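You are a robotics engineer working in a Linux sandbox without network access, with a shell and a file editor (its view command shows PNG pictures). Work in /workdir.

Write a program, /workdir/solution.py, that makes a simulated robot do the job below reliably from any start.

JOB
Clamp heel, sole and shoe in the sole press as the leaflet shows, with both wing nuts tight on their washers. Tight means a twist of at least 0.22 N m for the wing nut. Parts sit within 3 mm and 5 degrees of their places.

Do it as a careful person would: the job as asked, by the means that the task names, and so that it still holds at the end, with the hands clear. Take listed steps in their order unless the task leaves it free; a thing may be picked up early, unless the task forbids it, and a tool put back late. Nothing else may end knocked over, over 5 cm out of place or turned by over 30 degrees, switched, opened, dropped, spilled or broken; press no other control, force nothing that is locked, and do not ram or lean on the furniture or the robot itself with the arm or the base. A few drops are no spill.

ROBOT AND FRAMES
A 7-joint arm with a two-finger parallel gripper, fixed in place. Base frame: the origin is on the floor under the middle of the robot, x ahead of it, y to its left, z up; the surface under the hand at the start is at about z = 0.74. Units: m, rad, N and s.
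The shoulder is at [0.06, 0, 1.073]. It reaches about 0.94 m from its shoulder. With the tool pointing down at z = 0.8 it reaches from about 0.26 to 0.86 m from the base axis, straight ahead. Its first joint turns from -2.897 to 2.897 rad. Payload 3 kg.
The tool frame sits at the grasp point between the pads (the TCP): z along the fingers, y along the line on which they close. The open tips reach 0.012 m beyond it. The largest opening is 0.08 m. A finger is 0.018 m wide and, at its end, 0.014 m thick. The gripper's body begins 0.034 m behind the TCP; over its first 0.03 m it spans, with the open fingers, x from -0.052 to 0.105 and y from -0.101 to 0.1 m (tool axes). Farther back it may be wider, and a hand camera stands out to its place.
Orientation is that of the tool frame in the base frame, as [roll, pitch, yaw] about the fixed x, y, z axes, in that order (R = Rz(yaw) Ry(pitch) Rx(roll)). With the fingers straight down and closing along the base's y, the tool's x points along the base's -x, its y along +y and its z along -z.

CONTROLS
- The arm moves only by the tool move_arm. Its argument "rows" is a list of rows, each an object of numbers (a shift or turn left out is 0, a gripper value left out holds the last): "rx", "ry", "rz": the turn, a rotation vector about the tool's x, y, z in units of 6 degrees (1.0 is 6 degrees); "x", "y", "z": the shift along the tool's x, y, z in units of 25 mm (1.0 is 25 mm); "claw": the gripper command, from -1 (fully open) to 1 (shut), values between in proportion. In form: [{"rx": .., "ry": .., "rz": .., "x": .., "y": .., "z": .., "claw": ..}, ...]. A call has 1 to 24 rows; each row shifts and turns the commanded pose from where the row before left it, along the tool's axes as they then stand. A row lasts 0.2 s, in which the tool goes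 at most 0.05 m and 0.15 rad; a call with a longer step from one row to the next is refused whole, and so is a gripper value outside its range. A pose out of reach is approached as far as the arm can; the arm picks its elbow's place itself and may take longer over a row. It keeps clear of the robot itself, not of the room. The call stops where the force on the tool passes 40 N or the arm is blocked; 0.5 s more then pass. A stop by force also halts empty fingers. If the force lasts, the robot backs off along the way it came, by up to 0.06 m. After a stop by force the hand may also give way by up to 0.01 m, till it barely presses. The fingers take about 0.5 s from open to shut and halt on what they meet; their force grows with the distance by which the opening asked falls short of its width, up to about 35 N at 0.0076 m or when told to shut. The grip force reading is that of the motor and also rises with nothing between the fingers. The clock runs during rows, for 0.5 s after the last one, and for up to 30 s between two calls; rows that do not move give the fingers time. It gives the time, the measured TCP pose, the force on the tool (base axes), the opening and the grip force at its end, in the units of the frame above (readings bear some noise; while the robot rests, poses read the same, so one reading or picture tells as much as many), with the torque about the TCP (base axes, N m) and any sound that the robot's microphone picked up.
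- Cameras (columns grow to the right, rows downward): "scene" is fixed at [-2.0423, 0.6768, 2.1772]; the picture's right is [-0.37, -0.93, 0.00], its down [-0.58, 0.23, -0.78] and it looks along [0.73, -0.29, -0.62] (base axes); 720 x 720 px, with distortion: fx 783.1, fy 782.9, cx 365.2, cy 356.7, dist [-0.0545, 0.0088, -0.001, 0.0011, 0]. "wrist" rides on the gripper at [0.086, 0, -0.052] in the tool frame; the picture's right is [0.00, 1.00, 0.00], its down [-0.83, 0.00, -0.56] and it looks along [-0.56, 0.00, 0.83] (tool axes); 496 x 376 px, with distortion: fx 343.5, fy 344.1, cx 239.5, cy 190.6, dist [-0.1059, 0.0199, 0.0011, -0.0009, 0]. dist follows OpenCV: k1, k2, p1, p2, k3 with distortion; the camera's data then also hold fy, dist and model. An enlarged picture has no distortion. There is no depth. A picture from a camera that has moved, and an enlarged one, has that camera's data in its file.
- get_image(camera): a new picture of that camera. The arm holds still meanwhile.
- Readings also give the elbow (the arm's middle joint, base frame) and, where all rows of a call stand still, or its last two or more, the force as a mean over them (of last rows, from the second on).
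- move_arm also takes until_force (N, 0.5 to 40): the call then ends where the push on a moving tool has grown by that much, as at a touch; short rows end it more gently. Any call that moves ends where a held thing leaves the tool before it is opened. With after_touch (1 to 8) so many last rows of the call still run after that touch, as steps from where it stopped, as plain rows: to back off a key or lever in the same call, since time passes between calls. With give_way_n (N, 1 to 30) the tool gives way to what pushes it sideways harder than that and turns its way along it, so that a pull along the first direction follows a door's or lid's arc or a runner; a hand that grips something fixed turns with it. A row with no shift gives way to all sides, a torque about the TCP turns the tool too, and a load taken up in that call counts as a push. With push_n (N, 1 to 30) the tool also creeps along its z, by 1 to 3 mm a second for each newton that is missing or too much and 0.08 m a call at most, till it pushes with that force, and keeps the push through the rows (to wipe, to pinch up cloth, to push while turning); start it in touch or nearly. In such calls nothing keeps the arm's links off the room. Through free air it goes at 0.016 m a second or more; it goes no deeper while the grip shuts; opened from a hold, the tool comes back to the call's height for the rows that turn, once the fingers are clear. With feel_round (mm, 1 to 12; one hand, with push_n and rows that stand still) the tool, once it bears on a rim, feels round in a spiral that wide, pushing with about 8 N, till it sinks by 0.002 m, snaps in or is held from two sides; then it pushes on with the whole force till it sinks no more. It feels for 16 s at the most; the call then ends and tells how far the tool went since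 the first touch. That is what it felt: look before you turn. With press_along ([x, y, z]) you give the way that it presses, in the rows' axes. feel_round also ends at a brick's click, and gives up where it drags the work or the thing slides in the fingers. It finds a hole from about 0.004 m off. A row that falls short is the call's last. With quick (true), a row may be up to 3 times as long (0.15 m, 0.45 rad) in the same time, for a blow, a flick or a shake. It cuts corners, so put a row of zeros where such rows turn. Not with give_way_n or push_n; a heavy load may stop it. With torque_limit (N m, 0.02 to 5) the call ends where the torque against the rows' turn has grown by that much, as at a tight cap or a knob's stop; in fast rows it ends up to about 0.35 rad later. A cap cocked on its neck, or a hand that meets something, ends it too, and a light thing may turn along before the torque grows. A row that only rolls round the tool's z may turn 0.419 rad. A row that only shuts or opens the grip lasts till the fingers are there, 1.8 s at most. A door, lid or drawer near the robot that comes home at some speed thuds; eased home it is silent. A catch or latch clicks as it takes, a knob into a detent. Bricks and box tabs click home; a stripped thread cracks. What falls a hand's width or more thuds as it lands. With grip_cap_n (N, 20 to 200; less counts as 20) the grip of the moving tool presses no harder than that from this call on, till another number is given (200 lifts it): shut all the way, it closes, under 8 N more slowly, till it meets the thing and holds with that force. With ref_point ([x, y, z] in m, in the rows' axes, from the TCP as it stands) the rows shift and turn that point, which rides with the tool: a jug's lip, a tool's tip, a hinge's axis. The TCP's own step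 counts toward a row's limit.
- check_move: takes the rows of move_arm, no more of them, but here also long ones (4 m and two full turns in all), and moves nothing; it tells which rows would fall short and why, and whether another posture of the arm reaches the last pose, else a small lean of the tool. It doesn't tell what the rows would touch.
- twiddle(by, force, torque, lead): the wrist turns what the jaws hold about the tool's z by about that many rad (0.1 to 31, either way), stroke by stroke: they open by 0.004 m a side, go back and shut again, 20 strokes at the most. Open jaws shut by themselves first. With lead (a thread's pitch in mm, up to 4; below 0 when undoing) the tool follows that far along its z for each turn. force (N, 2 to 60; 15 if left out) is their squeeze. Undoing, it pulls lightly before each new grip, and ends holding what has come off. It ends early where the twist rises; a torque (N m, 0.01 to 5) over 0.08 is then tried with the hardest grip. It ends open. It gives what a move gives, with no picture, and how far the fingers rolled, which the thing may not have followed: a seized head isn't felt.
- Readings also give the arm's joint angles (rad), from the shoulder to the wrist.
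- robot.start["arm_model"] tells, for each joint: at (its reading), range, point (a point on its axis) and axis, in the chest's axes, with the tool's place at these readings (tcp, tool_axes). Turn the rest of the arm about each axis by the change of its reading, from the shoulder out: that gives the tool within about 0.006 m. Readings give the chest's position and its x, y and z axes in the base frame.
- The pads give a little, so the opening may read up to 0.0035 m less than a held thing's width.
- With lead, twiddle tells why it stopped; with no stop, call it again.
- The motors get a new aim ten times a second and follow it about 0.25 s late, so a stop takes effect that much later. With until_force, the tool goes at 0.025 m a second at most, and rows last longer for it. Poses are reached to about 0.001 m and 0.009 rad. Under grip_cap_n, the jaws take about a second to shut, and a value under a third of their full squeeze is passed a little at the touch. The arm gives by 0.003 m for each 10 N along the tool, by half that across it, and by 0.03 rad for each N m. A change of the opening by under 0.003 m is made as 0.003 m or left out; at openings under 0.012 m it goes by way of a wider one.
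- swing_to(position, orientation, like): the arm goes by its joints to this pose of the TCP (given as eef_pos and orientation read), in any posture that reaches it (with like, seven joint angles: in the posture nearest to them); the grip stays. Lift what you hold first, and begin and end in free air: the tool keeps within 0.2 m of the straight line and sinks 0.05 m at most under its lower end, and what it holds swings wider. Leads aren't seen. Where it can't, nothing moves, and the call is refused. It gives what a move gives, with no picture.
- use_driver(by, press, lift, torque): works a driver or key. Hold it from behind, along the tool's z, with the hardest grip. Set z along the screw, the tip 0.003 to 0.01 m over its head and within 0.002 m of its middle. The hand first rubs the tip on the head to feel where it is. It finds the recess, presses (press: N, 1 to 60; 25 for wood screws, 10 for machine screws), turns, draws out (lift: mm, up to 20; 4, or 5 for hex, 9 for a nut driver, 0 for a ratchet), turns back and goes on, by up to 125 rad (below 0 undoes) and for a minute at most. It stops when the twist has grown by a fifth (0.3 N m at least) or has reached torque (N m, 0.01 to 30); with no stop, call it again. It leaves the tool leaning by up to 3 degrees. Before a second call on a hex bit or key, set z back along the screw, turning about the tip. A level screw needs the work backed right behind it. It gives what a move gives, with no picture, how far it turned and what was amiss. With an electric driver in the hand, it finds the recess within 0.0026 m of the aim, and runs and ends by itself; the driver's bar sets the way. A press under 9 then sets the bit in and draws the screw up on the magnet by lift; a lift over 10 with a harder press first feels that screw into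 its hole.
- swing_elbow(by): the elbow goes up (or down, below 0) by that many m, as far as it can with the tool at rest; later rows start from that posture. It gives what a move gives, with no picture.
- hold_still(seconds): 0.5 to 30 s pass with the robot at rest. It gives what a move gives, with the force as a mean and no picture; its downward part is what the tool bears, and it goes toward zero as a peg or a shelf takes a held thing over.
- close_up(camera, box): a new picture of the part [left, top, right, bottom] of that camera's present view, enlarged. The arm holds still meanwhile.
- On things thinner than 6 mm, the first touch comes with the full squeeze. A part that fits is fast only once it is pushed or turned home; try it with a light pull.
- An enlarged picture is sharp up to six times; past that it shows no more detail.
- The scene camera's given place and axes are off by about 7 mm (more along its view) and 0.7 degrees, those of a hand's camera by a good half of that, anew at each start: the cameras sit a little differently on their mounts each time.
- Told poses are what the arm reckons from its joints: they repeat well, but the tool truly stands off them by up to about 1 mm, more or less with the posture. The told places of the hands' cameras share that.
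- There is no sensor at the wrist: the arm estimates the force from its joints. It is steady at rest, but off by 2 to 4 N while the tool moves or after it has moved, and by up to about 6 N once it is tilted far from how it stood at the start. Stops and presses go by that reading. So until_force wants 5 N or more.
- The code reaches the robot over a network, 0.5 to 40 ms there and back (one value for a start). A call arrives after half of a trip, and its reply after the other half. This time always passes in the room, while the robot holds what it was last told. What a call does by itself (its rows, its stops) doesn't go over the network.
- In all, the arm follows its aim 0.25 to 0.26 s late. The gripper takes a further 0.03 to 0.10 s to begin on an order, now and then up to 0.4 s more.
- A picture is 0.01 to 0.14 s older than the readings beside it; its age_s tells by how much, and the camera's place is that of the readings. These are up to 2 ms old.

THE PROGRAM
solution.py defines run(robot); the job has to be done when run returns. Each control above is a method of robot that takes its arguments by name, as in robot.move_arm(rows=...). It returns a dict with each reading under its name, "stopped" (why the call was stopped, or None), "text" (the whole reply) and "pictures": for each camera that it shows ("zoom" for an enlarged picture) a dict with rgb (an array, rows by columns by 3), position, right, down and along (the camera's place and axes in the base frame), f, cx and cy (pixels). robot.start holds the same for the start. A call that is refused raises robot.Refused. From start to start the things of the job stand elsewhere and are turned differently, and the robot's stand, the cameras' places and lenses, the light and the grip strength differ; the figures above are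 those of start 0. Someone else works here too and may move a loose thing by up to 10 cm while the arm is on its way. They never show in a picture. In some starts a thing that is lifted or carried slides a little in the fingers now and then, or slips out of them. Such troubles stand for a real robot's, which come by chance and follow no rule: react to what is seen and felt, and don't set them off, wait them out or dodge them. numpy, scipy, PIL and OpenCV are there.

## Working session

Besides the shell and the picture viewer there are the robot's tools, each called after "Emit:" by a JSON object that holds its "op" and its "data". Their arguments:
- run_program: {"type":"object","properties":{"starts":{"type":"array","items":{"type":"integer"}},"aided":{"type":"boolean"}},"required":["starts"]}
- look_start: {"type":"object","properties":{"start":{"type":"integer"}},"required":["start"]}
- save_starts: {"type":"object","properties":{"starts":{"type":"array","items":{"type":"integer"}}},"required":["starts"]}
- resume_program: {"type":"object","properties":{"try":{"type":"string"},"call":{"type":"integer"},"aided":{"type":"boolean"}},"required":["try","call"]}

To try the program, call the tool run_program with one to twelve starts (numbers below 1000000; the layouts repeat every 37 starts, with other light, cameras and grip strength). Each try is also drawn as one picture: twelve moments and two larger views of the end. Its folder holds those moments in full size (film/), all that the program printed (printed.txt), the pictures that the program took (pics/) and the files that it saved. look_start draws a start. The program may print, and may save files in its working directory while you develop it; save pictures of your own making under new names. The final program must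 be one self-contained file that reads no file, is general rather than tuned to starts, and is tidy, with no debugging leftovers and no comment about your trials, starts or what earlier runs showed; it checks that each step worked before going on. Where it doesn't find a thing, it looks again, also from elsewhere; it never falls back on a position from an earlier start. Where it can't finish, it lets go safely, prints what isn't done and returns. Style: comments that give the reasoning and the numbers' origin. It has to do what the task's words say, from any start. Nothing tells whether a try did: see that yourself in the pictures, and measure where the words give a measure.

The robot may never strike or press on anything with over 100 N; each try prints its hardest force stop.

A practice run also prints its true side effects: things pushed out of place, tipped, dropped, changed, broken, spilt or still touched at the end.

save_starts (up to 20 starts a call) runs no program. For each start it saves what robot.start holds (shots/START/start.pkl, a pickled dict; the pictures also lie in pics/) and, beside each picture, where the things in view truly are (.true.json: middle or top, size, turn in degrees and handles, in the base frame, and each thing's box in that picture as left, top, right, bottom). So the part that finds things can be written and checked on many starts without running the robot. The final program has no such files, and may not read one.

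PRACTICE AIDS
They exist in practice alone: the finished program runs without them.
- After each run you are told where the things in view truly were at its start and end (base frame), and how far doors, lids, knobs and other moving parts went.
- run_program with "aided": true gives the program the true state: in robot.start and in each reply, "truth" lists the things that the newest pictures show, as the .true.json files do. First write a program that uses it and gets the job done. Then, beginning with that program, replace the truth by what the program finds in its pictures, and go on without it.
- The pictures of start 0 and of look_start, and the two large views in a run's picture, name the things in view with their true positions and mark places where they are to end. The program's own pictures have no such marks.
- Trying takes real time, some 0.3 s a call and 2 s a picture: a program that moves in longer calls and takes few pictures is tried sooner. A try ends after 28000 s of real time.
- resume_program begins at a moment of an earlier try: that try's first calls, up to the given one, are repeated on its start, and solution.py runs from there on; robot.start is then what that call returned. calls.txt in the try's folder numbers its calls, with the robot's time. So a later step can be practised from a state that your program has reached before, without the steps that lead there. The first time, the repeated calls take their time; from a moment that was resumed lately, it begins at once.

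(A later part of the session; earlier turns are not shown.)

```bash
cd /workdir && ls && ls src runs && cat src/a_geom.py src/b_models.py
```

```text
__pycache__
c1.py
cal28.pkl
cals.pkl
dev.py
dev2.py
g1.py
g2.pkl
g2.py
g3.py
g3_0.5_1.pkl
g3_0.5_2.2.pkl
g3_0_1.pkl
g3_0_2.2.pkl
g4.py
g5.py
g6.py
lib0.py
m.png
m2.png
mont.py
pics
runs
shots
show.py
show2.py
solution.py
src
start0
tab.py
tab.txt
runs:
002_start1
004_start2
005_start2
006_start28
007_start28
008_start12
008_start30
008_start7
009_start1
009_start10
009_start11
009_start13
009_start16
009_start17
009_start24
009_start25
009_start26
009_start3
009_start4
009_start9

src:
__pycache__
a_geom.py
b_models.py
d_arm.py
import cv2
import numpy as np
from scipy.spatial import ConvexHull
from scipy.spatial.transform import Rotation

# ---------------------------------------------------------------- poses and solids

inv = np.linalg.inv
norm = np.linalg.norm


def shift(x=0.0, y=0.0, z=0.0):
    T = np.eye(4)
    T[:3, 3] = x, y, z
    return T


def turn(x=0.0, y=0.0, z=0.0):
    """The pose turned by the rotation vector (x, y, z), in degrees."""
    T = np.eye(4)
    T[:3, :3] = cv2.Rodrigues(np.radians([x, y, z]))[0]
    return T


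def nudge(d):
    """The pose given by three shifts and a rotation vector."""
    return shift(*d[:3]) @ turn(*d[3:6])


def rotvec(T):
    return Rotation.from_matrix(T[:3, :3]).as_rotvec(degrees=True)


def carry(T, points):
    return np.asarray(points, float) @ T[:3, :3].T + T[:3, 3]


def unit(v):
    return v / np.maximum(norm(v, axis=-1, keepdims=True), 1e-12)


def wrap(angle):
    return (angle + 180) % 360 - 180


def yaw_of(T):
    """The turn about the vertical that is left once the tilt of an upright thing is taken out."""
    return np.degrees(np.arctan2(T[1, 0] - T[0, 1], T[0, 0] + T[1, 1]))


def tilt_of(T):
    return np.degrees(np.arccos(np.clip(T[2, 2], -1, 1)))


def along_segments(a, b, counts):
    """Evenly spread points on the segments a-b, and the segment that each lies on."""
    index = np.repeat(np.arange(len(a)), counts)
    part = (np.arange(len(index)) - (np.cumsum(counts) - counts)[index] + 0.5) / counts[index]
    return a[index] + (b - a)[index] * part[:, None], index


class Solid:
    """A convex body, with the colour class by which its outline is found (None: not sought)."""

    def __init__(self, corners, colour=None):
        corners = np.asarray(corners, float)
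        hull = ConvexHull(corners)
        self.colour = colour
        self.corners = corners[hull.vertices]
        self.planes = np.unique(hull.equations.round(6), axis=0)
        ends, normals = [], []
        for i, neighbours in enumerate(hull.neighbors):
            for k, j in enumerate(neighbours):
                if i < j and hull.equations[i, :3] @ hull.equations[j, :3] < 0.99999:
                    ends.append(corners[np.delete(hull.simplices[i], k)])
                    normals.append(hull.equations[[i, j], :3])
        self.ends, self.normals = np.array(ends), np.array(normals)
        self.low, self.high = self.corners.min(0), self.corners.max(0)

    def distance(self, points):
        """How far the points are outside (never too much; below zero inside)."""
        return (points @ self.planes[:, :3].T + self.planes[:, 3]).max(1)

    def hides(self, eye, points, grow=0.0, beyond=False):
        """Which lines of sight meet the body before their point (with beyond: anywhere)."""
        at_eye = self.planes[:, :3] @ eye + self.planes[:, 3] - grow
        rate = (points - eye) @ self.planes[:, :3].T
        rate[np.abs(rate) < 1e-9] = 1e-9
        t = -at_eye / rate
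        enter = np.where(rate < 0, t, 0).max(1)
        leave = np.where(rate > 0, t, np.inf).min(1)
        return enter < (leave if beyond else np.minimum(leave, 1))


def box(x0, x1, y0, y1, z0, z1, colour=None):
    return Solid([(x, y, z) for x in (x0, x1) for y in (y0, y1) for z in (z0, z1)], colour)


def prism(outline, z0, z1, colour=None):
    return Solid([(x, y, z) for x, y in outline for z in (z0, z1)], colour)


def ring(x, y, z, radius, count=24):
    a = np.arange(count) * 2 * np.pi / count
    return np.c_[x + radius * np.cos(a), y + radius * np.sin(a), np.full(count, z)]


def turned(x, y, profile, colour=None, count=24):
    """A round body from (radius, height) pairs."""
    return Solid(np.vstack([ring(x, y, z, r, count) for r, z in profile]), colour)


class Shape:
    """Convex solids, and marks: closed lines (holes, prints) that are seen from above."""

    def __init__(self, solids, marks=()):
        self.solids, self.marks = list(solids), [np.asarray(m, float) for m in marks]
        self.corners = np.vstack([s.corners for s in self.solids])
from a_geom import *
# ---------------------------------------------------------------- the things
# Sizes are measured in enlarged pictures from several sides. The press frame has its origin on
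# the board under the middle of the press, x from HEEL to TOE and z up.

STUD_X, STUD_TOP = 150.0, 143.0
PLATE_TOP, BENCH_TOP = 12.0, -9.0
STAND_X, STAND_Y, STAND_TOP = 125.0, -170.0, 56.0

# The sole's outline as (x, left edge, right edge). Heel and toe pad are cut to the same line.
SOLE_LINE = np.array([
    (-119, 1, -1), (-117.5, 8.6, -8.6), (-114, 16.7, -16.7), (-108, 22.4, -22.6), (-100, 26.6, -26.7),
    (-92, 28.4, -27.9), (-75, 29.4, -28.1), (-64, 29.3, -27.6), (-55, 28.9, -25.8), (-38, 28.4, -22.8),
    (-24, 29.1, -21.4), (-12, 30.1, -20.8), (0, 32.7, -23.1), (12, 36.2, -27.6), (19, 37.6, -30.5),
    (34, 40.0, -37.8), (45, 40.6, -40.1), (60, 39.0, -40.5), (73, 36.1, -39.8), (86, 30.8, -36.1),
    (99, 24.0, -30.6), (110, 17.1, -24.1), (116, 12.0, -18.8), (119, 6.8, -13.2)])


def sole_outline(x0, x1):
    part = SOLE_LINE[(SOLE_LINE[:, 0] >= x0) & (SOLE_LINE[:, 0] <= x1)]
    return np.vstack([part[:, [0, 2]], part[::-1, :2]])


PINS = [(-114.5, 22.7), (-114.5, -22.7), (-59.3, 33.3), (-58.8, -30.5),
        (45.6, 45.0), (45.1, -43.5), (109.4, 23.0), (109.2, -28.6)]
STUDS = [turned(x, 0, [(4, 12), (4, STUD_TOP - 1.7), (3, STUD_TOP)], "steel") for x in (-STUD_X, STUD_X)]
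PRESS = Shape(
    [box(-169.6, 169.6, -59.7, 59.7, 0.5, PLATE_TOP - 0.3, "green"), prism(sole_outline(19, 119), 12, 28, "red"),
     box(-54, -50, -17, 17, 12, 20)]
    + [turned(x, y, [(3, 12), (3, 39), (1.1, 47)], "steel", 12) for x, y in PINS]
    + [turned(x, 0, [(7.5, 12), (7.5, 17)], count=12) for x in (-STUD_X, STUD_X)] + STUDS)
STANDS = [box(x - 8, x + 8, STAND_Y - 25, STAND_Y + 25, 0, STAND_TOP) for x in (-STAND_X, STAND_X)]
BOARD = box(-420, 420, -220, 100, BENCH_TOP, 0)
BENCH = box(-900, 580, -245, 500, -50, BENCH_TOP)
RIDGES = [box(341, 349, y - 20, y + 20, 0, 8) for y in (10, -50)] + \
         [box(240, 280, y - 4, y + 4, 0, 8) for y in (-5, 25)]

HEEL = Shape([prism(sole_outline(-119, -55) + [87, 0], 0, 16, "brown")])
SOLE = Shape([prism(sole_outline(a, b), 0, 6, "tan") for a, b in
              ((-119, -55), (-55, -38), (-38, -12), (-12, 0), (0, 19), (19, 119))])
BAR = Shape([box(-168, 168, -16, 16, 0, 18, "tan"), box(-91, -39, -14, 14, -8, 0, "red"),
             box(54, 78, -14, 14, -43, 0, "tan"), box(54, 78, -14, 14, -49, -43, "red")],
            [ring(x, 0, 18, 5) for x in (-STUD_X, STUD_X)])
WASHER = Shape([turned(0, 0, [(13, 0), (13, 2.5)], "grey", 32)], [ring(0, 0, 2.5, 4.5)])
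WING = [(6.3, 2.2), (16, 6), (21, 14), (19.8, 22), (13.2, 22.8), (6.5, 11.6)]
NUT = Shape([turned(0, 0, [(8.5, 0), (8.5, 11)], "brass")]
            + [Solid([(side * x, y, z) for x, z in WING for y in (-1.7, 1.7)], "brass") for side in (-1, 1)],
            [ring(0, 0, 11, 4.25), ring(0, 0, 0, 4.25)])
```

```bash
cd /workdir && cat src/d_arm.py solution.py
```

```text
from a_geom import *
# ---------------------------------------------------------------- the arm

DOWN = np.diag([-1.0, 1, -1, 1])
# The hand camera's nominal place and axes in the tool frame, from the robot's description.
CAMERA = shift(86, 0, -52) @ turn(y=-34.2) @ turn(z=90)


def tool_at(x, y, z, heading):
    """Fingers straight down; heading is the way in which the camera then looks."""
    return shift(x, y, z) @ turn(z=heading) @ DOWN


def heading_of(T):
    return yaw_of(T @ DOWN)


def lean_of(T):
    return rotvec(T @ DOWN @ turn(z=-heading_of(T)))


class Arm:
    """Moves the tool to poses given in a work frame (at first the base, later the press)."""

    def __init__(self, robot):
        self.robot = robot
        self.frame = np.eye(4)
        model = robot.start["arm_model"]
        chest = np.eye(4)
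        chest[:3, :3] = np.transpose(robot.start["chest axes"])
        chest[:3, 3] = np.multiply(robot.start["chest position"], 1000)
        self.rest = np.array(model["at"])
        self.range = np.array(model["range"])
        self.pivots = carry(chest, np.multiply(model["point"], 1000))
        self.axes = unit(np.array(model["axis"]) @ chest[:3, :3].T)
        self.take(robot.start)
        self.rest_tool = self.told.copy()
        self.aim = self.told.copy()

    def take(self, reply):
        self.reply = reply
        self.told = shift(*np.multiply(reply["eef_pos"], 1000))
        self.told[:3, :3] = Rotation.from_euler("xyz", reply["orientation"]).as_matrix()
        self.force = self.frame[:3, :3].T @ reply["contact_force"]
        self.opening = reply["opening"] * 1000

    @property
    def pose(self):
        """Where the tool is by its readings."""
        return inv(self.frame) @ self.told

    @property
    def target(self):
        """Where the tool was last sent; rows count from there."""
        return inv(self.frame) @ self.aim

    def bearing(self, place):
        """The direction from the shoulder to a place."""
        d = np.asarray(place)[:2] - carry(inv(self.frame), self.pivots[0])[:2]
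        return np.degrees(np.arctan2(d[1], d[0]))

    def twist(self, T):
        """The heading as counted from the bearing. The last joint allows -119 to 209 degrees."""
        return wrap(heading_of(T) - self.bearing(T[:3, 3]) - 45) + 45

    def chain(self, angles):
        """The tool's pose, and each joint's pivot and axis, in the base frame."""
        T, pivots, axes = np.eye(4), [], []
        for pivot, axis, angle in zip(self.pivots, self.axes, angles - self.rest):
            pivots.append(carry(T, pivot))
            axes.append(T[:3, :3] @ axis)
            joint = turn(*np.degrees(axis * angle))
            joint[:3, 3] = pivot - joint[:3, :3] @ pivot
            T = T @ joint
        return T @ self.rest_tool, np.array(pivots), np.array(axes)

    def posture(self, T):
        """Joint angles for a pose, with the elbow up and no joint near its end, or None."""
        goal = self.frame @ T
        wrist = carry(goal, [0, 0, -207]) - self.pivots[0]
        swing = np.arctan2(wrist[1], wrist[0])
        angles = np.array([swing, 0.3, 0, 1.9, 0, 0.9, -np.radians(self.twist(T))])
        low, high = self.range[:, 0] + 0.1, self.range[:, 1] - 0.1
        low[2], high[2] = -0.5, 0.5
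        low[3] = 0.7  # the arm is fully stretched at 0.47 rad, and clumsy near that
        for _ in range(30):
            now, pivots, axes = self.chain(angles)
            error = np.r_[(goal - now)[:3, 3] / 300, np.radians(rotvec(goal @ inv(now)))]
            if norm(error) < 0.002:
                return angles
            J = np.c_[np.cross(axes, now[:3, 3] - pivots) / 300, axes].T
            free = np.array([1, 1, 0.3, 1, 1, 1, 1])
            for _ in range(2):
                step = (J * free).T @ np.linalg.solve(J * free @ J.T + 1e-3 * np.eye(6), error)
                free = free * ~((angles <= low) & (step < 0) | (angles >= high) & (step > 0))
            angles = np.clip(angles + step * min(1, 0.5 / max(norm(step), 1e-9)), low, high)
        return None

    def reaches(self, *poses):
        return all(self.posture(T) is not None for T in poses)

    def between(self, A, B, pace, spin=8.0):
        """Poses from A to B, a row apart, turning the way round that the wrist allows."""
        sweep = self.twist(B) - self.twist(A) + wrap(self.bearing(B[:3, 3]) - self.bearing(A[:3, 3]))
        heading, lean, way = heading_of(A), lean_of(A), (B - A)[:3, 3]
        tip = lean_of(B) - lean
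        count = max(1, int(np.ceil(norm(way) / pace)), int(np.ceil((abs(sweep) + norm(tip)) / spin)))
        return [shift(*(A[:3, 3] + t * way)) @ turn(*(lean + t * tip)) @ turn(z=heading + t * sweep) @ DOWN
                for t in np.arange(1, count + 1) / count]

    def follow(self, path, **options):
        """Runs a list of poses as rows. False if the robot stopped before the end."""
        for first in range(0, len(path), 24):
            rows, before = [], self.target
            for T in path[first:first + 24]:
                step = inv(before) @ T
                values = np.r_[step[:3, 3] / 25, rotvec(step) / 6].round(6).tolist()
                rows.append(dict(zip(("x", "y", "z", "rx", "ry", "rz"), values)))
                before = T
            self.take(self.robot.move_arm(rows=rows, **options))
            if self.reply["stopped"]:
                self.aim = self.told.copy()
                return False
            self.aim = self.frame @ before
        return True

    def move(self, *poses, pace=45.0, settle=0, **options):
        """Goes through the poses on straight lines, pace mm to a row."""
        path = [self.target]
        for T in poses:
            path += self.between(path[-1], T, pace)
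        done = self.follow(path[1:] + path[-1:] * settle, **options)
        # Rows are relative, so the idea of the aim is drawn toward the readings to keep it from drifting.
        error = inv(self.aim) @ self.told
        near = norm(error[:3, 3]) < 4
        self.aim = self.aim @ nudge(np.r_[error[:3, 3], rotvec(error)] * (0.25 if near else 1))
        return done and near

    def jaws(self, width, **options):
        self.take(self.robot.move_arm(rows=[{"claw": float(np.clip(1 - width / 40, -1, 1))}], **options))
import sys; sys.path.insert(0,"/workdir/src")
from d_arm import *
import pickle
def run(robot):
    A=Arm(robot); L=[]; w=robot.start['pictures']['wrist']; things=[]
    def shot(tag,P=None,size=None):
        b=[0,0,496,376]
        if P is not None:
            q=carry(inv(A.pose@CAMERA),P);x=q[:2]/q[2];r2=x@x;u=x*(1+w['dist'][0]*r2+w['dist'][1]*r2*r2)*w['f']+[w['cx'],w['cy']]
            h=min(248,size/2/q[2]*w['f']);v=h*376/496;u=np.clip(u,[h,v],[496-h,376-v]);b=[float(x) for x in(u[0]-h,u[1]-v,u[0]+h,u[1]+v)]
        d=robot.close_up(camera='wrist',box=b)
        L.append(dict(tag=tag,pic=d['pictures']['zoom'],told=A.told,aim=A.aim,truth=d['truth'],q=A.reply['joint angles'],box=b))
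        for t in d['truth']:
            if not any(t['name']==o['name'] and norm(np.subtract(t['centre'],o['centre']))<0.01 for o in things): things.append(t)
    def look(P,dist,heading,slant,side=0):
        for s in (slant,slant+10,slant+20,slant-10,slant-20,slant+30,slant-30):
            T=shift(*P)@turn(z=heading)@turn(x=side)@turn(y=-s)@DOWN@turn(z=90)@shift(z=-dist)@inv(CAMERA)
            q=A.posture(T)
            if q is not None and T[2,3]>(180 if A.frame[2,3] else 950):
                ok=A.move(T,settle=2)
                if not ok: print(ok,P,heading,slant,s,q.round(2),A.reply['joint angles'],A.reply['stopped'])
                return
        print('no view',P,heading,slant)
    so=[x for x in robot.start['truth'] if x['name']=='leather sole'][0]
    a=so['yaw']-90; W=shift(*np.multiply(so['centre'][:2],1000),749)@turn(z=a)@shift(365.5,60)
    try:
        b=A.bearing(A.pose[:3,3]);A.move(shift(z=60)@A.target)
        for k in (b,A.bearing(W[:3,3])+np.random.uniform(-15,15)):
            look(carry(shift(60)@turn(z=k),[580,0,750]),560,k,12);shot('search')
        A.frame=W;b=A.bearing([0,0])
        for P,d,h,s,sd in (((0,0,12),330,b-70,20,0),((-110,0,12),300,b,5,0),((110,0,12),300,b,40,0),((0,0,12),330,b+70,20,0),((0,0,12),330,b+170,-25,0)):
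            look(P,d,h,s,sd);shot('cal',P,400 if P[0]==0 else 260)
        for x in (-290,0,310):
            look((x,-10,0),470,90,10);shot('top')
        def pos(n): return [carry(inv(W),np.multiply(t['centre'],1000)) for t in things if t['name']==n]
        for n,sz,d in (('wing nut',90,290),('press washer',70,290),('heel block',150,300),('press bar',430,400),('small patent shoe',330,350)):
            for P in pos(n)[:1 if 'washer' in n else 2]:
                b=A.bearing(P)
                for h,s,sd in (((b-35,25,0),(b+35,25,0)) if sz<200 else ((90,-12,0),(90,20,0)) if 'bar' in n else ((0,0,0),(0,25,0),(170,20,0))):
                    look(P,d,h,s,sd);shot(n.split()[-1],P,sz)
    finally: pickle.dump(dict(L=L,start=dict(robot.start),W=W,things=things),open('rec.pkl','wb'))
```

```bash
cd /workdir && cat dev.py dev2.py c1.py mont.py show2.py tab.py
```

```text
import sys,pickle,glob
sys.path.insert(0,'/workdir/src')
from a_geom import *
from mont import mont
np.set_printoptions(precision=2,suppress=True,linewidth=160)
class V:
    def __init__(s,l):
        p=l['pic']; s.tag=l['tag']; s.rgb=p['rgb']; s.f=p['f']; s.c=np.array([p['cx'],p['cy']])-0.5
        T=np.eye(4); T[:3,:3]=Rotation.from_matrix(np.array([p['right'],p['down'],p['along']]).T).as_matrix(); T[:3,3]=np.array(p['position'])*1000
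        s.told=T; s.im=cv2.GaussianBlur(s.rgb.astype(np.float32),(0,0),0.7)
    def proj(s,T,P):
        q=carry(T,P); return q[:,:2]/q[:,2:]*s.f+s.c
def edges(shape,v,T,step=5,crease=True,occl=()):
    eye=inv(T)[:3,3]; PP=[];DD=[];SS=[]
    for k,s in enumerate(shape.solids):
        if s.colour is None: continue
        facing=np.einsum('eij,ej->ei',s.normals,unit(eye-s.ends[:,0]))
        sil=facing[:,0]*facing[:,1]<0
        cre=(facing.min(1)>0.15)&((s.normals[:,0]*s.normals[:,1]).sum(1)<0.6)&crease
        e=s.ends[sil|cre]; L=norm(v.proj(T,e[:,0])-v.proj(T,e[:,1]),axis=1)
        P,i=along_segments(e[:,0],e[:,1],np.ceil(L/step).astype(int))
        ok=np.ones(len(P),bool)
        for o in list(shape.solids)+list(occl):
            if o is not s: ok&=~o.hides(eye,P,-0.05)
        PP.append(P[ok]);DD.append(unit(e[i,1]-e[i,0])[ok]);SS.append(np.full(ok.sum(),k))
    for k,m in enumerate(shape.marks):
        b=np.roll(m,-1,0);L=norm(v.proj(T,m)-v.proj(T,b),axis=1)
        P,i=along_segments(m,b,np.ceil(L/step).astype(int)); ok=np.ones(len(P),bool)
        for o in shape.solids: ok&=~o.hides(eye,P,-0.05)
        PP.append(P[ok]);DD.append(unit(b-m)[i][ok]);SS.append(np.full(ok.sum(),100+k))
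    P=np.vstack(PP);D=np.vstack(DD);S=np.concatenate(SS)
    u=v.proj(T,P); t=unit(v.proj(T,P+D*0.1)-u); n=np.c_[t[:,1],-t[:,0]]
    h,w=v.rgb.shape[:2]; ok=(u>4).all(1)&(u<[w-5,h-5]).all(1)
    return P[ok],u[ok],n[ok],S[ok]
def search(v,u,n,R):
    s=np.arange(-R-1,R+1.01,0.5)
    xy=(u[:,None]+n[:,None]*s[None,:,None]).astype(np.float32)
    t=np.c_[-n[:,1],n[:,0]].astype(np.float32)[:,None]
    pr=sum(cv2.remap(v.im,xy+t*k,None,cv2.INTER_LINEAR,borderMode=cv2.BORDER_REPLICATE) for k in(-1.5,0,1.5))/3
    g=norm(pr[:,2:]-pr[:,:-2],axis=2); s=s[1:-1]
    pk=(g[:,1:-1]>=g[:,2:])&(g[:,1:-1]>g[:,:-2])
    j=(g[:,1:-1]*pk*np.exp(-0.5*(s[1:-1]/R*1.3)**2)).argmax(1)+1; r=np.arange(len(u))
    a,b,c=g[r,j-1],g[r,j],g[r,j+1]
    off=s[j]+0.25*(a-c)/np.minimum(a-2*b+c,-1e-6)
    return off,b*pk[r,j-1]
def draw(v,T,shape,sc=2,**k):
    im=cv2.resize(v.rgb[:,:,::-1],None,fx=sc,fy=sc,interpolation=cv2.INTER_CUBIC)
    for u in edges(shape,v,T,3,**k)[1]: cv2.circle(im,tuple(np.round(((u+0.5)*sc-0.5)*16).astype(int)),8,(255,0,255),-1,cv2.LINE_AA,4)
    return np.ascontiguousarray(im[::-1,::-1])
def ortho(v,T,x0,x1,y0,y1,z,res):
    xs=np.arange(x0,x1,1/res);ys=np.arange(y1,y0,-1/res);X,Y=np.meshgrid(xs,ys)
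    u=v.proj(T,np.c_[X.ravel(),Y.ravel(),np.full(X.size,z)]).reshape(*X.shape,2).astype(np.float32)
    return cv2.remap(v.rgb[:,:,::-1],u,None,cv2.INTER_CUBIC)
def grid(im,x0,x1,y0,y1,res,st=10):
    o=im.copy()
    for x in range(int(np.ceil(x0/st)*st),int(x1),st):
        cv2.line(o,(int(round((x-x0)*res)),0),(int(round((x-x0)*res)),9999),(255,255,0),1)
    for y in range(int(np.ceil(y0/st)*st),int(y1),st):
        cv2.line(o,(0,int(round((y1-y)*res))),(9999,int(round((y1-y)*res))),(255,255,0),1)
    o=cv2.addWeighted(o,0.25,im,0.75,0)
    for x in range(int(np.ceil(x0/st)*st),int(x1),st): cv2.putText(o,str(x),(int((x-x0)*res)-8,10),0,0.33,(0,255,255))
    for y in range(int(np.ceil(y0/st)*st),int(y1),st): cv2.putText(o,str(y),(0,int((y1-y)*res)+3),0,0.33,(0,255,255))
    return o
def pfit(vs,Tv,corners,x,sig,sched,keep=None,crease=True,verbose=1,nmarks=0,occl=()):
    """corners(x)-> list of (array,colour); last nmarks are marks"""
    x=np.array(x,float);x0=x.copy();sig=np.array(sig,float)
    for Rmm in sched:
        C=corners(x);ns=len(C)-nmarks;M=Shape([Solid(c,k) for c,k in C[:ns]],[c for c,k in C[ns:]]);allc=np.vstack([c for c,k in C]);o=np.r_[0,np.cumsum([len(c) for c,k in C])]
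        obs=[]
        for v in vs:
            T=Tv(v,x);P,u,n,S=edges(M,v,T,crease=crease,occl=occl)
            if keep is not None: k=keep(P,S);P,u,n,S=P[k],u[k],n[k],S[k]
            if len(P)==0: continue
            I=np.zeros((len(P),2),int);F=np.zeros(len(P))
            for s in set(S):
                m=S==s
                if s<100: e=M.solids[s].ends;ci=s
                else: mk=M.marks[s-100];e=np.stack([mk,np.roll(mk,-1,0)],1);ci=ns+s-100
                d=e[:,1]-e[:,0];f=np.clip(((P[m][:,None]-e[:,0])*d).sum(2)/(d*d).sum(1),0,1)
                j=norm(e[:,0]+f[...,None]*d-P[m][:,None],axis=2).argmin(1)
                F[m]=f[np.arange(m.sum()),j];I[m]=norm(e[j][:,:,None]-np.array(C[ci][0]),axis=3).argmin(2)+o[ci]
            sc=v.f/carry(T,P)[:,2]
            off,g=search(v,u,n,max(2,round(Rmm*np.median(sc))));k=g>2
            obs.append((v,I[k],F[k,None],(u+n*off[:,None])[k],n[k],sc[k]))
        def res(x):
            a=np.vstack([c for c,k in corners(x)])
            return [((v.proj(Tv(v,x),a[I[:,0]]*(1-F)+a[I[:,1]]*F)-u)*n).sum(1)/sc for v,I,F,u,n,sc in obs]
        r=np.concatenate(res(x));J=np.array([(np.concatenate(res(x+e*1e-3))-r)/1e-3 for e in np.eye(len(x))]).T
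        for it in range(6):
            r=np.concatenate(res(x));w=1/(1+(r/(Rmm/3))**2)/0.5**2
            H=J.T@(J*w[:,None])+np.diag(1/sig**2);x=x-np.linalg.solve(H,J.T@(w*r)+(x-x0)/sig**2)
    if verbose: print('med res',np.median(abs(r)).round(3),[np.median(abs(r)).round(2).item() for r in res(x) if len(r)])
    C=corners(x);M=Shape([Solid(c,k) for c,k in C[:ns]],[c for c,k in C[ns:]])
    return x,M
def tc(x,y,prof,n=24): return np.vstack([ring(x,y,z,r,n) for r,z in prof])
def tri(obs):
    A=np.zeros((3,3));b=np.zeros(3)
    for v,T,u in obs:
        Ti=inv(T);d=unit(Ti[:3,:3]@np.r_[(np.array(u)-v.c)/v.f,1]);Pm=np.eye(3)-np.outer(d,d);A+=Pm;b+=Pm@Ti[:3,3]
    return np.linalg.solve(A,b)
import sys,pickle,glob,time
sys.path.insert(0,'/workdir/src')
from b_models import *
import dev
from mont import mont
np.set_printoptions(precision=2,suppress=True,linewidth=170)
def surveys(pat='runs/00[89]*'):
    for f in sorted(glob.glob(pat+'/rec.pkl'),key=lambda f:int(f.split('start')[1].split('/')[0])):
        D=pickle.load(open(f,'rb'));D['s']=int(f.split('start')[1].split('/')[0])
        r=inv(D['W'])[:3,3]; r2=np.round((r[:2]-[-10,-542])/50)*50+[-10,-542]
        D['W']=D['W']@shift(*(r[:2]-r2))
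        yield D
def truth(D,name):
    return [(carry(inv(D['W']),np.multiply(t['centre'],1000)),wrap(t['yaw']-yaw_of(D['W'])),t['tilt']) for t in D['things'] if t['name'].endswith(name)]
from dev2 import *
out={}
for D in surveys():
    vs=[dev.V(l) for l in D['L'] if l['tag'] in('cal',)]+[dev.V(l) for l in D['L'] if l['tag']=='top'][1:2]
    for i,v in enumerate(vs): v.k=i
    n=len(vs)
    Tv=lambda v,x:inv(v.told@nudge(x[12+6*v.k:18+6*v.k])@nudge(x[:6]))@D['W']@nudge(x[6:12])
    C=[(s.corners,s.colour) for s in PRESS.solids]
    x,M=dev.pfit(vs,Tv,lambda x:C,np.zeros(12+6*n),np.r_[5,5,5,1,1,1,3,3,3,.01,.01,1,np.ones(6*n)*1e-3],[7,7,4,4,2],keep=lambda P,S:(S<2)&(P[:,2]>1),verbose=0)
    x,M=dev.pfit(vs,Tv,lambda x:C,x,np.r_[5,5,5,1,1,1,3,3,3,.01,.01,1,np.tile([.3,.3,.3,.03,.03,.03],n)],[2,1.5,1,1],keep=lambda P,S:P[:,2]>1,verbose=0)
    print(D['s'],n,x[:6],x[[6,7,8,11]],x[12:].reshape(-1,6).std(0))
    out[D['s']]=(nudge(x[:6]),D['W']@nudge(x[6:12]))
pickle.dump(out,open('cals.pkl','wb'))
import sys,cv2,numpy as np
def mont(ims,cols,scale=1.0,out='/workdir/m.png',labels=None):
    ims=[cv2.imread(i) if isinstance(i,str) else i for i in ims]
    h=max(i.shape[0] for i in ims);w=max(i.shape[1] for i in ims)
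    rows=(len(ims)+cols-1)//cols
    M=np.zeros((rows*h,cols*w,3),np.uint8)
    for k,i in enumerate(ims):
        if i.ndim==2: i=cv2.cvtColor(i,cv2.COLOR_GRAY2BGR)
        M[k//cols*h:k//cols*h+i.shape[0],k%cols*w:k%cols*w+i.shape[1]]=i
        if labels: cv2.putText(M,str(labels[k]),(k%cols*w+4,k//cols*h+int(16/min(scale,1))),0,0.5/min(scale,1),(0,255,255),1 if scale>0.7 else 2)
    cv2.imwrite(out,cv2.resize(M,None,fx=scale,fy=scale,interpolation=cv2.INTER_AREA if scale<1 else cv2.INTER_CUBIC))
if __name__=='__main__':
    f=sys.argv[3:]
    mont(f,int(sys.argv[1]),float(sys.argv[2]),labels=[x.split('/')[-1][:-4] for x in f])
import sys,pickle,glob
from mont import *
ims=[];lab=[]
for f in sorted(glob.glob(sys.argv[1]+'/rec.pkl')):
    D=pickle.load(open(f,'rb'))
    for a in sys.argv[4:]:
        t,k=a.split(':');L=[l for l in D['L'] if l['tag']==t]
        for j in k:
            if int(j)<len(L): ims.append(np.ascontiguousarray(L[int(j)]['pic']['rgb'][::-1,::-1,::-1]));lab.append(f.split('/')[1].split('start')[1]+t+j)
mont(ims,int(sys.argv[2]),float(sys.argv[3]),labels=lab)
import json,pickle,numpy as np
def load(s):
    t=json.load(open(f'shots/{s}/pics/000_scene.true.json'))['things']
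    t2=json.load(open(f'shots/{s}/pics/000_wrist.true.json'))['things']
    for x in t2:
        if not any(y['centre']==x['centre'] for y in t): t.append(x)
    so=[x for x in t if x['name']=='leather sole'][0]
    yaw=so['yaw']-90
    a=np.radians(yaw);R=np.array([[np.cos(a),np.sin(a)],[-np.sin(a),np.cos(a)]])
    c=np.array(so['centre'][:2])+R.T@[0.3655,0]
    return t,c,yaw,R
if __name__=='__main__':
  for s in range(37):
    t,c,yaw,R=load(s)
    r=R@-c
    o=f'{s:2d} y{yaw:.0f} R({r[0]*1000:.0f},{r[1]*1000:.0f})'
    for nm,sh in (('heel block','H'),('small patent shoe','S'),('press bar','B'),('wing nut','N')):
      for x in t:
        if x['name']!=nm: continue
        p=R@(np.array(x['centre'][:2])-c)*1000
        y=(x['yaw']-yaw+180)%360-180
        if sh=='S' and abs(p[0]+250)<2 and abs(p[1])<2: continue
        if sh=='B' and abs(p[0])<2.5 and abs(p[1]+110)<2.5: o+=' B:home';continue
        if sh=='H' and abs(p[0]-260)<2.5 and abs(p[1]-70)<2.5: o+=' H:home';continue
        o+=f" {sh}({p[0]:.0f},{p[1]:.0f},z{x['centre'][2]*1000-700:.0f},y{y:.0f}"+(f",t{x['tilt']}" if x['tilt'] else '')+')'
    print(o)
```

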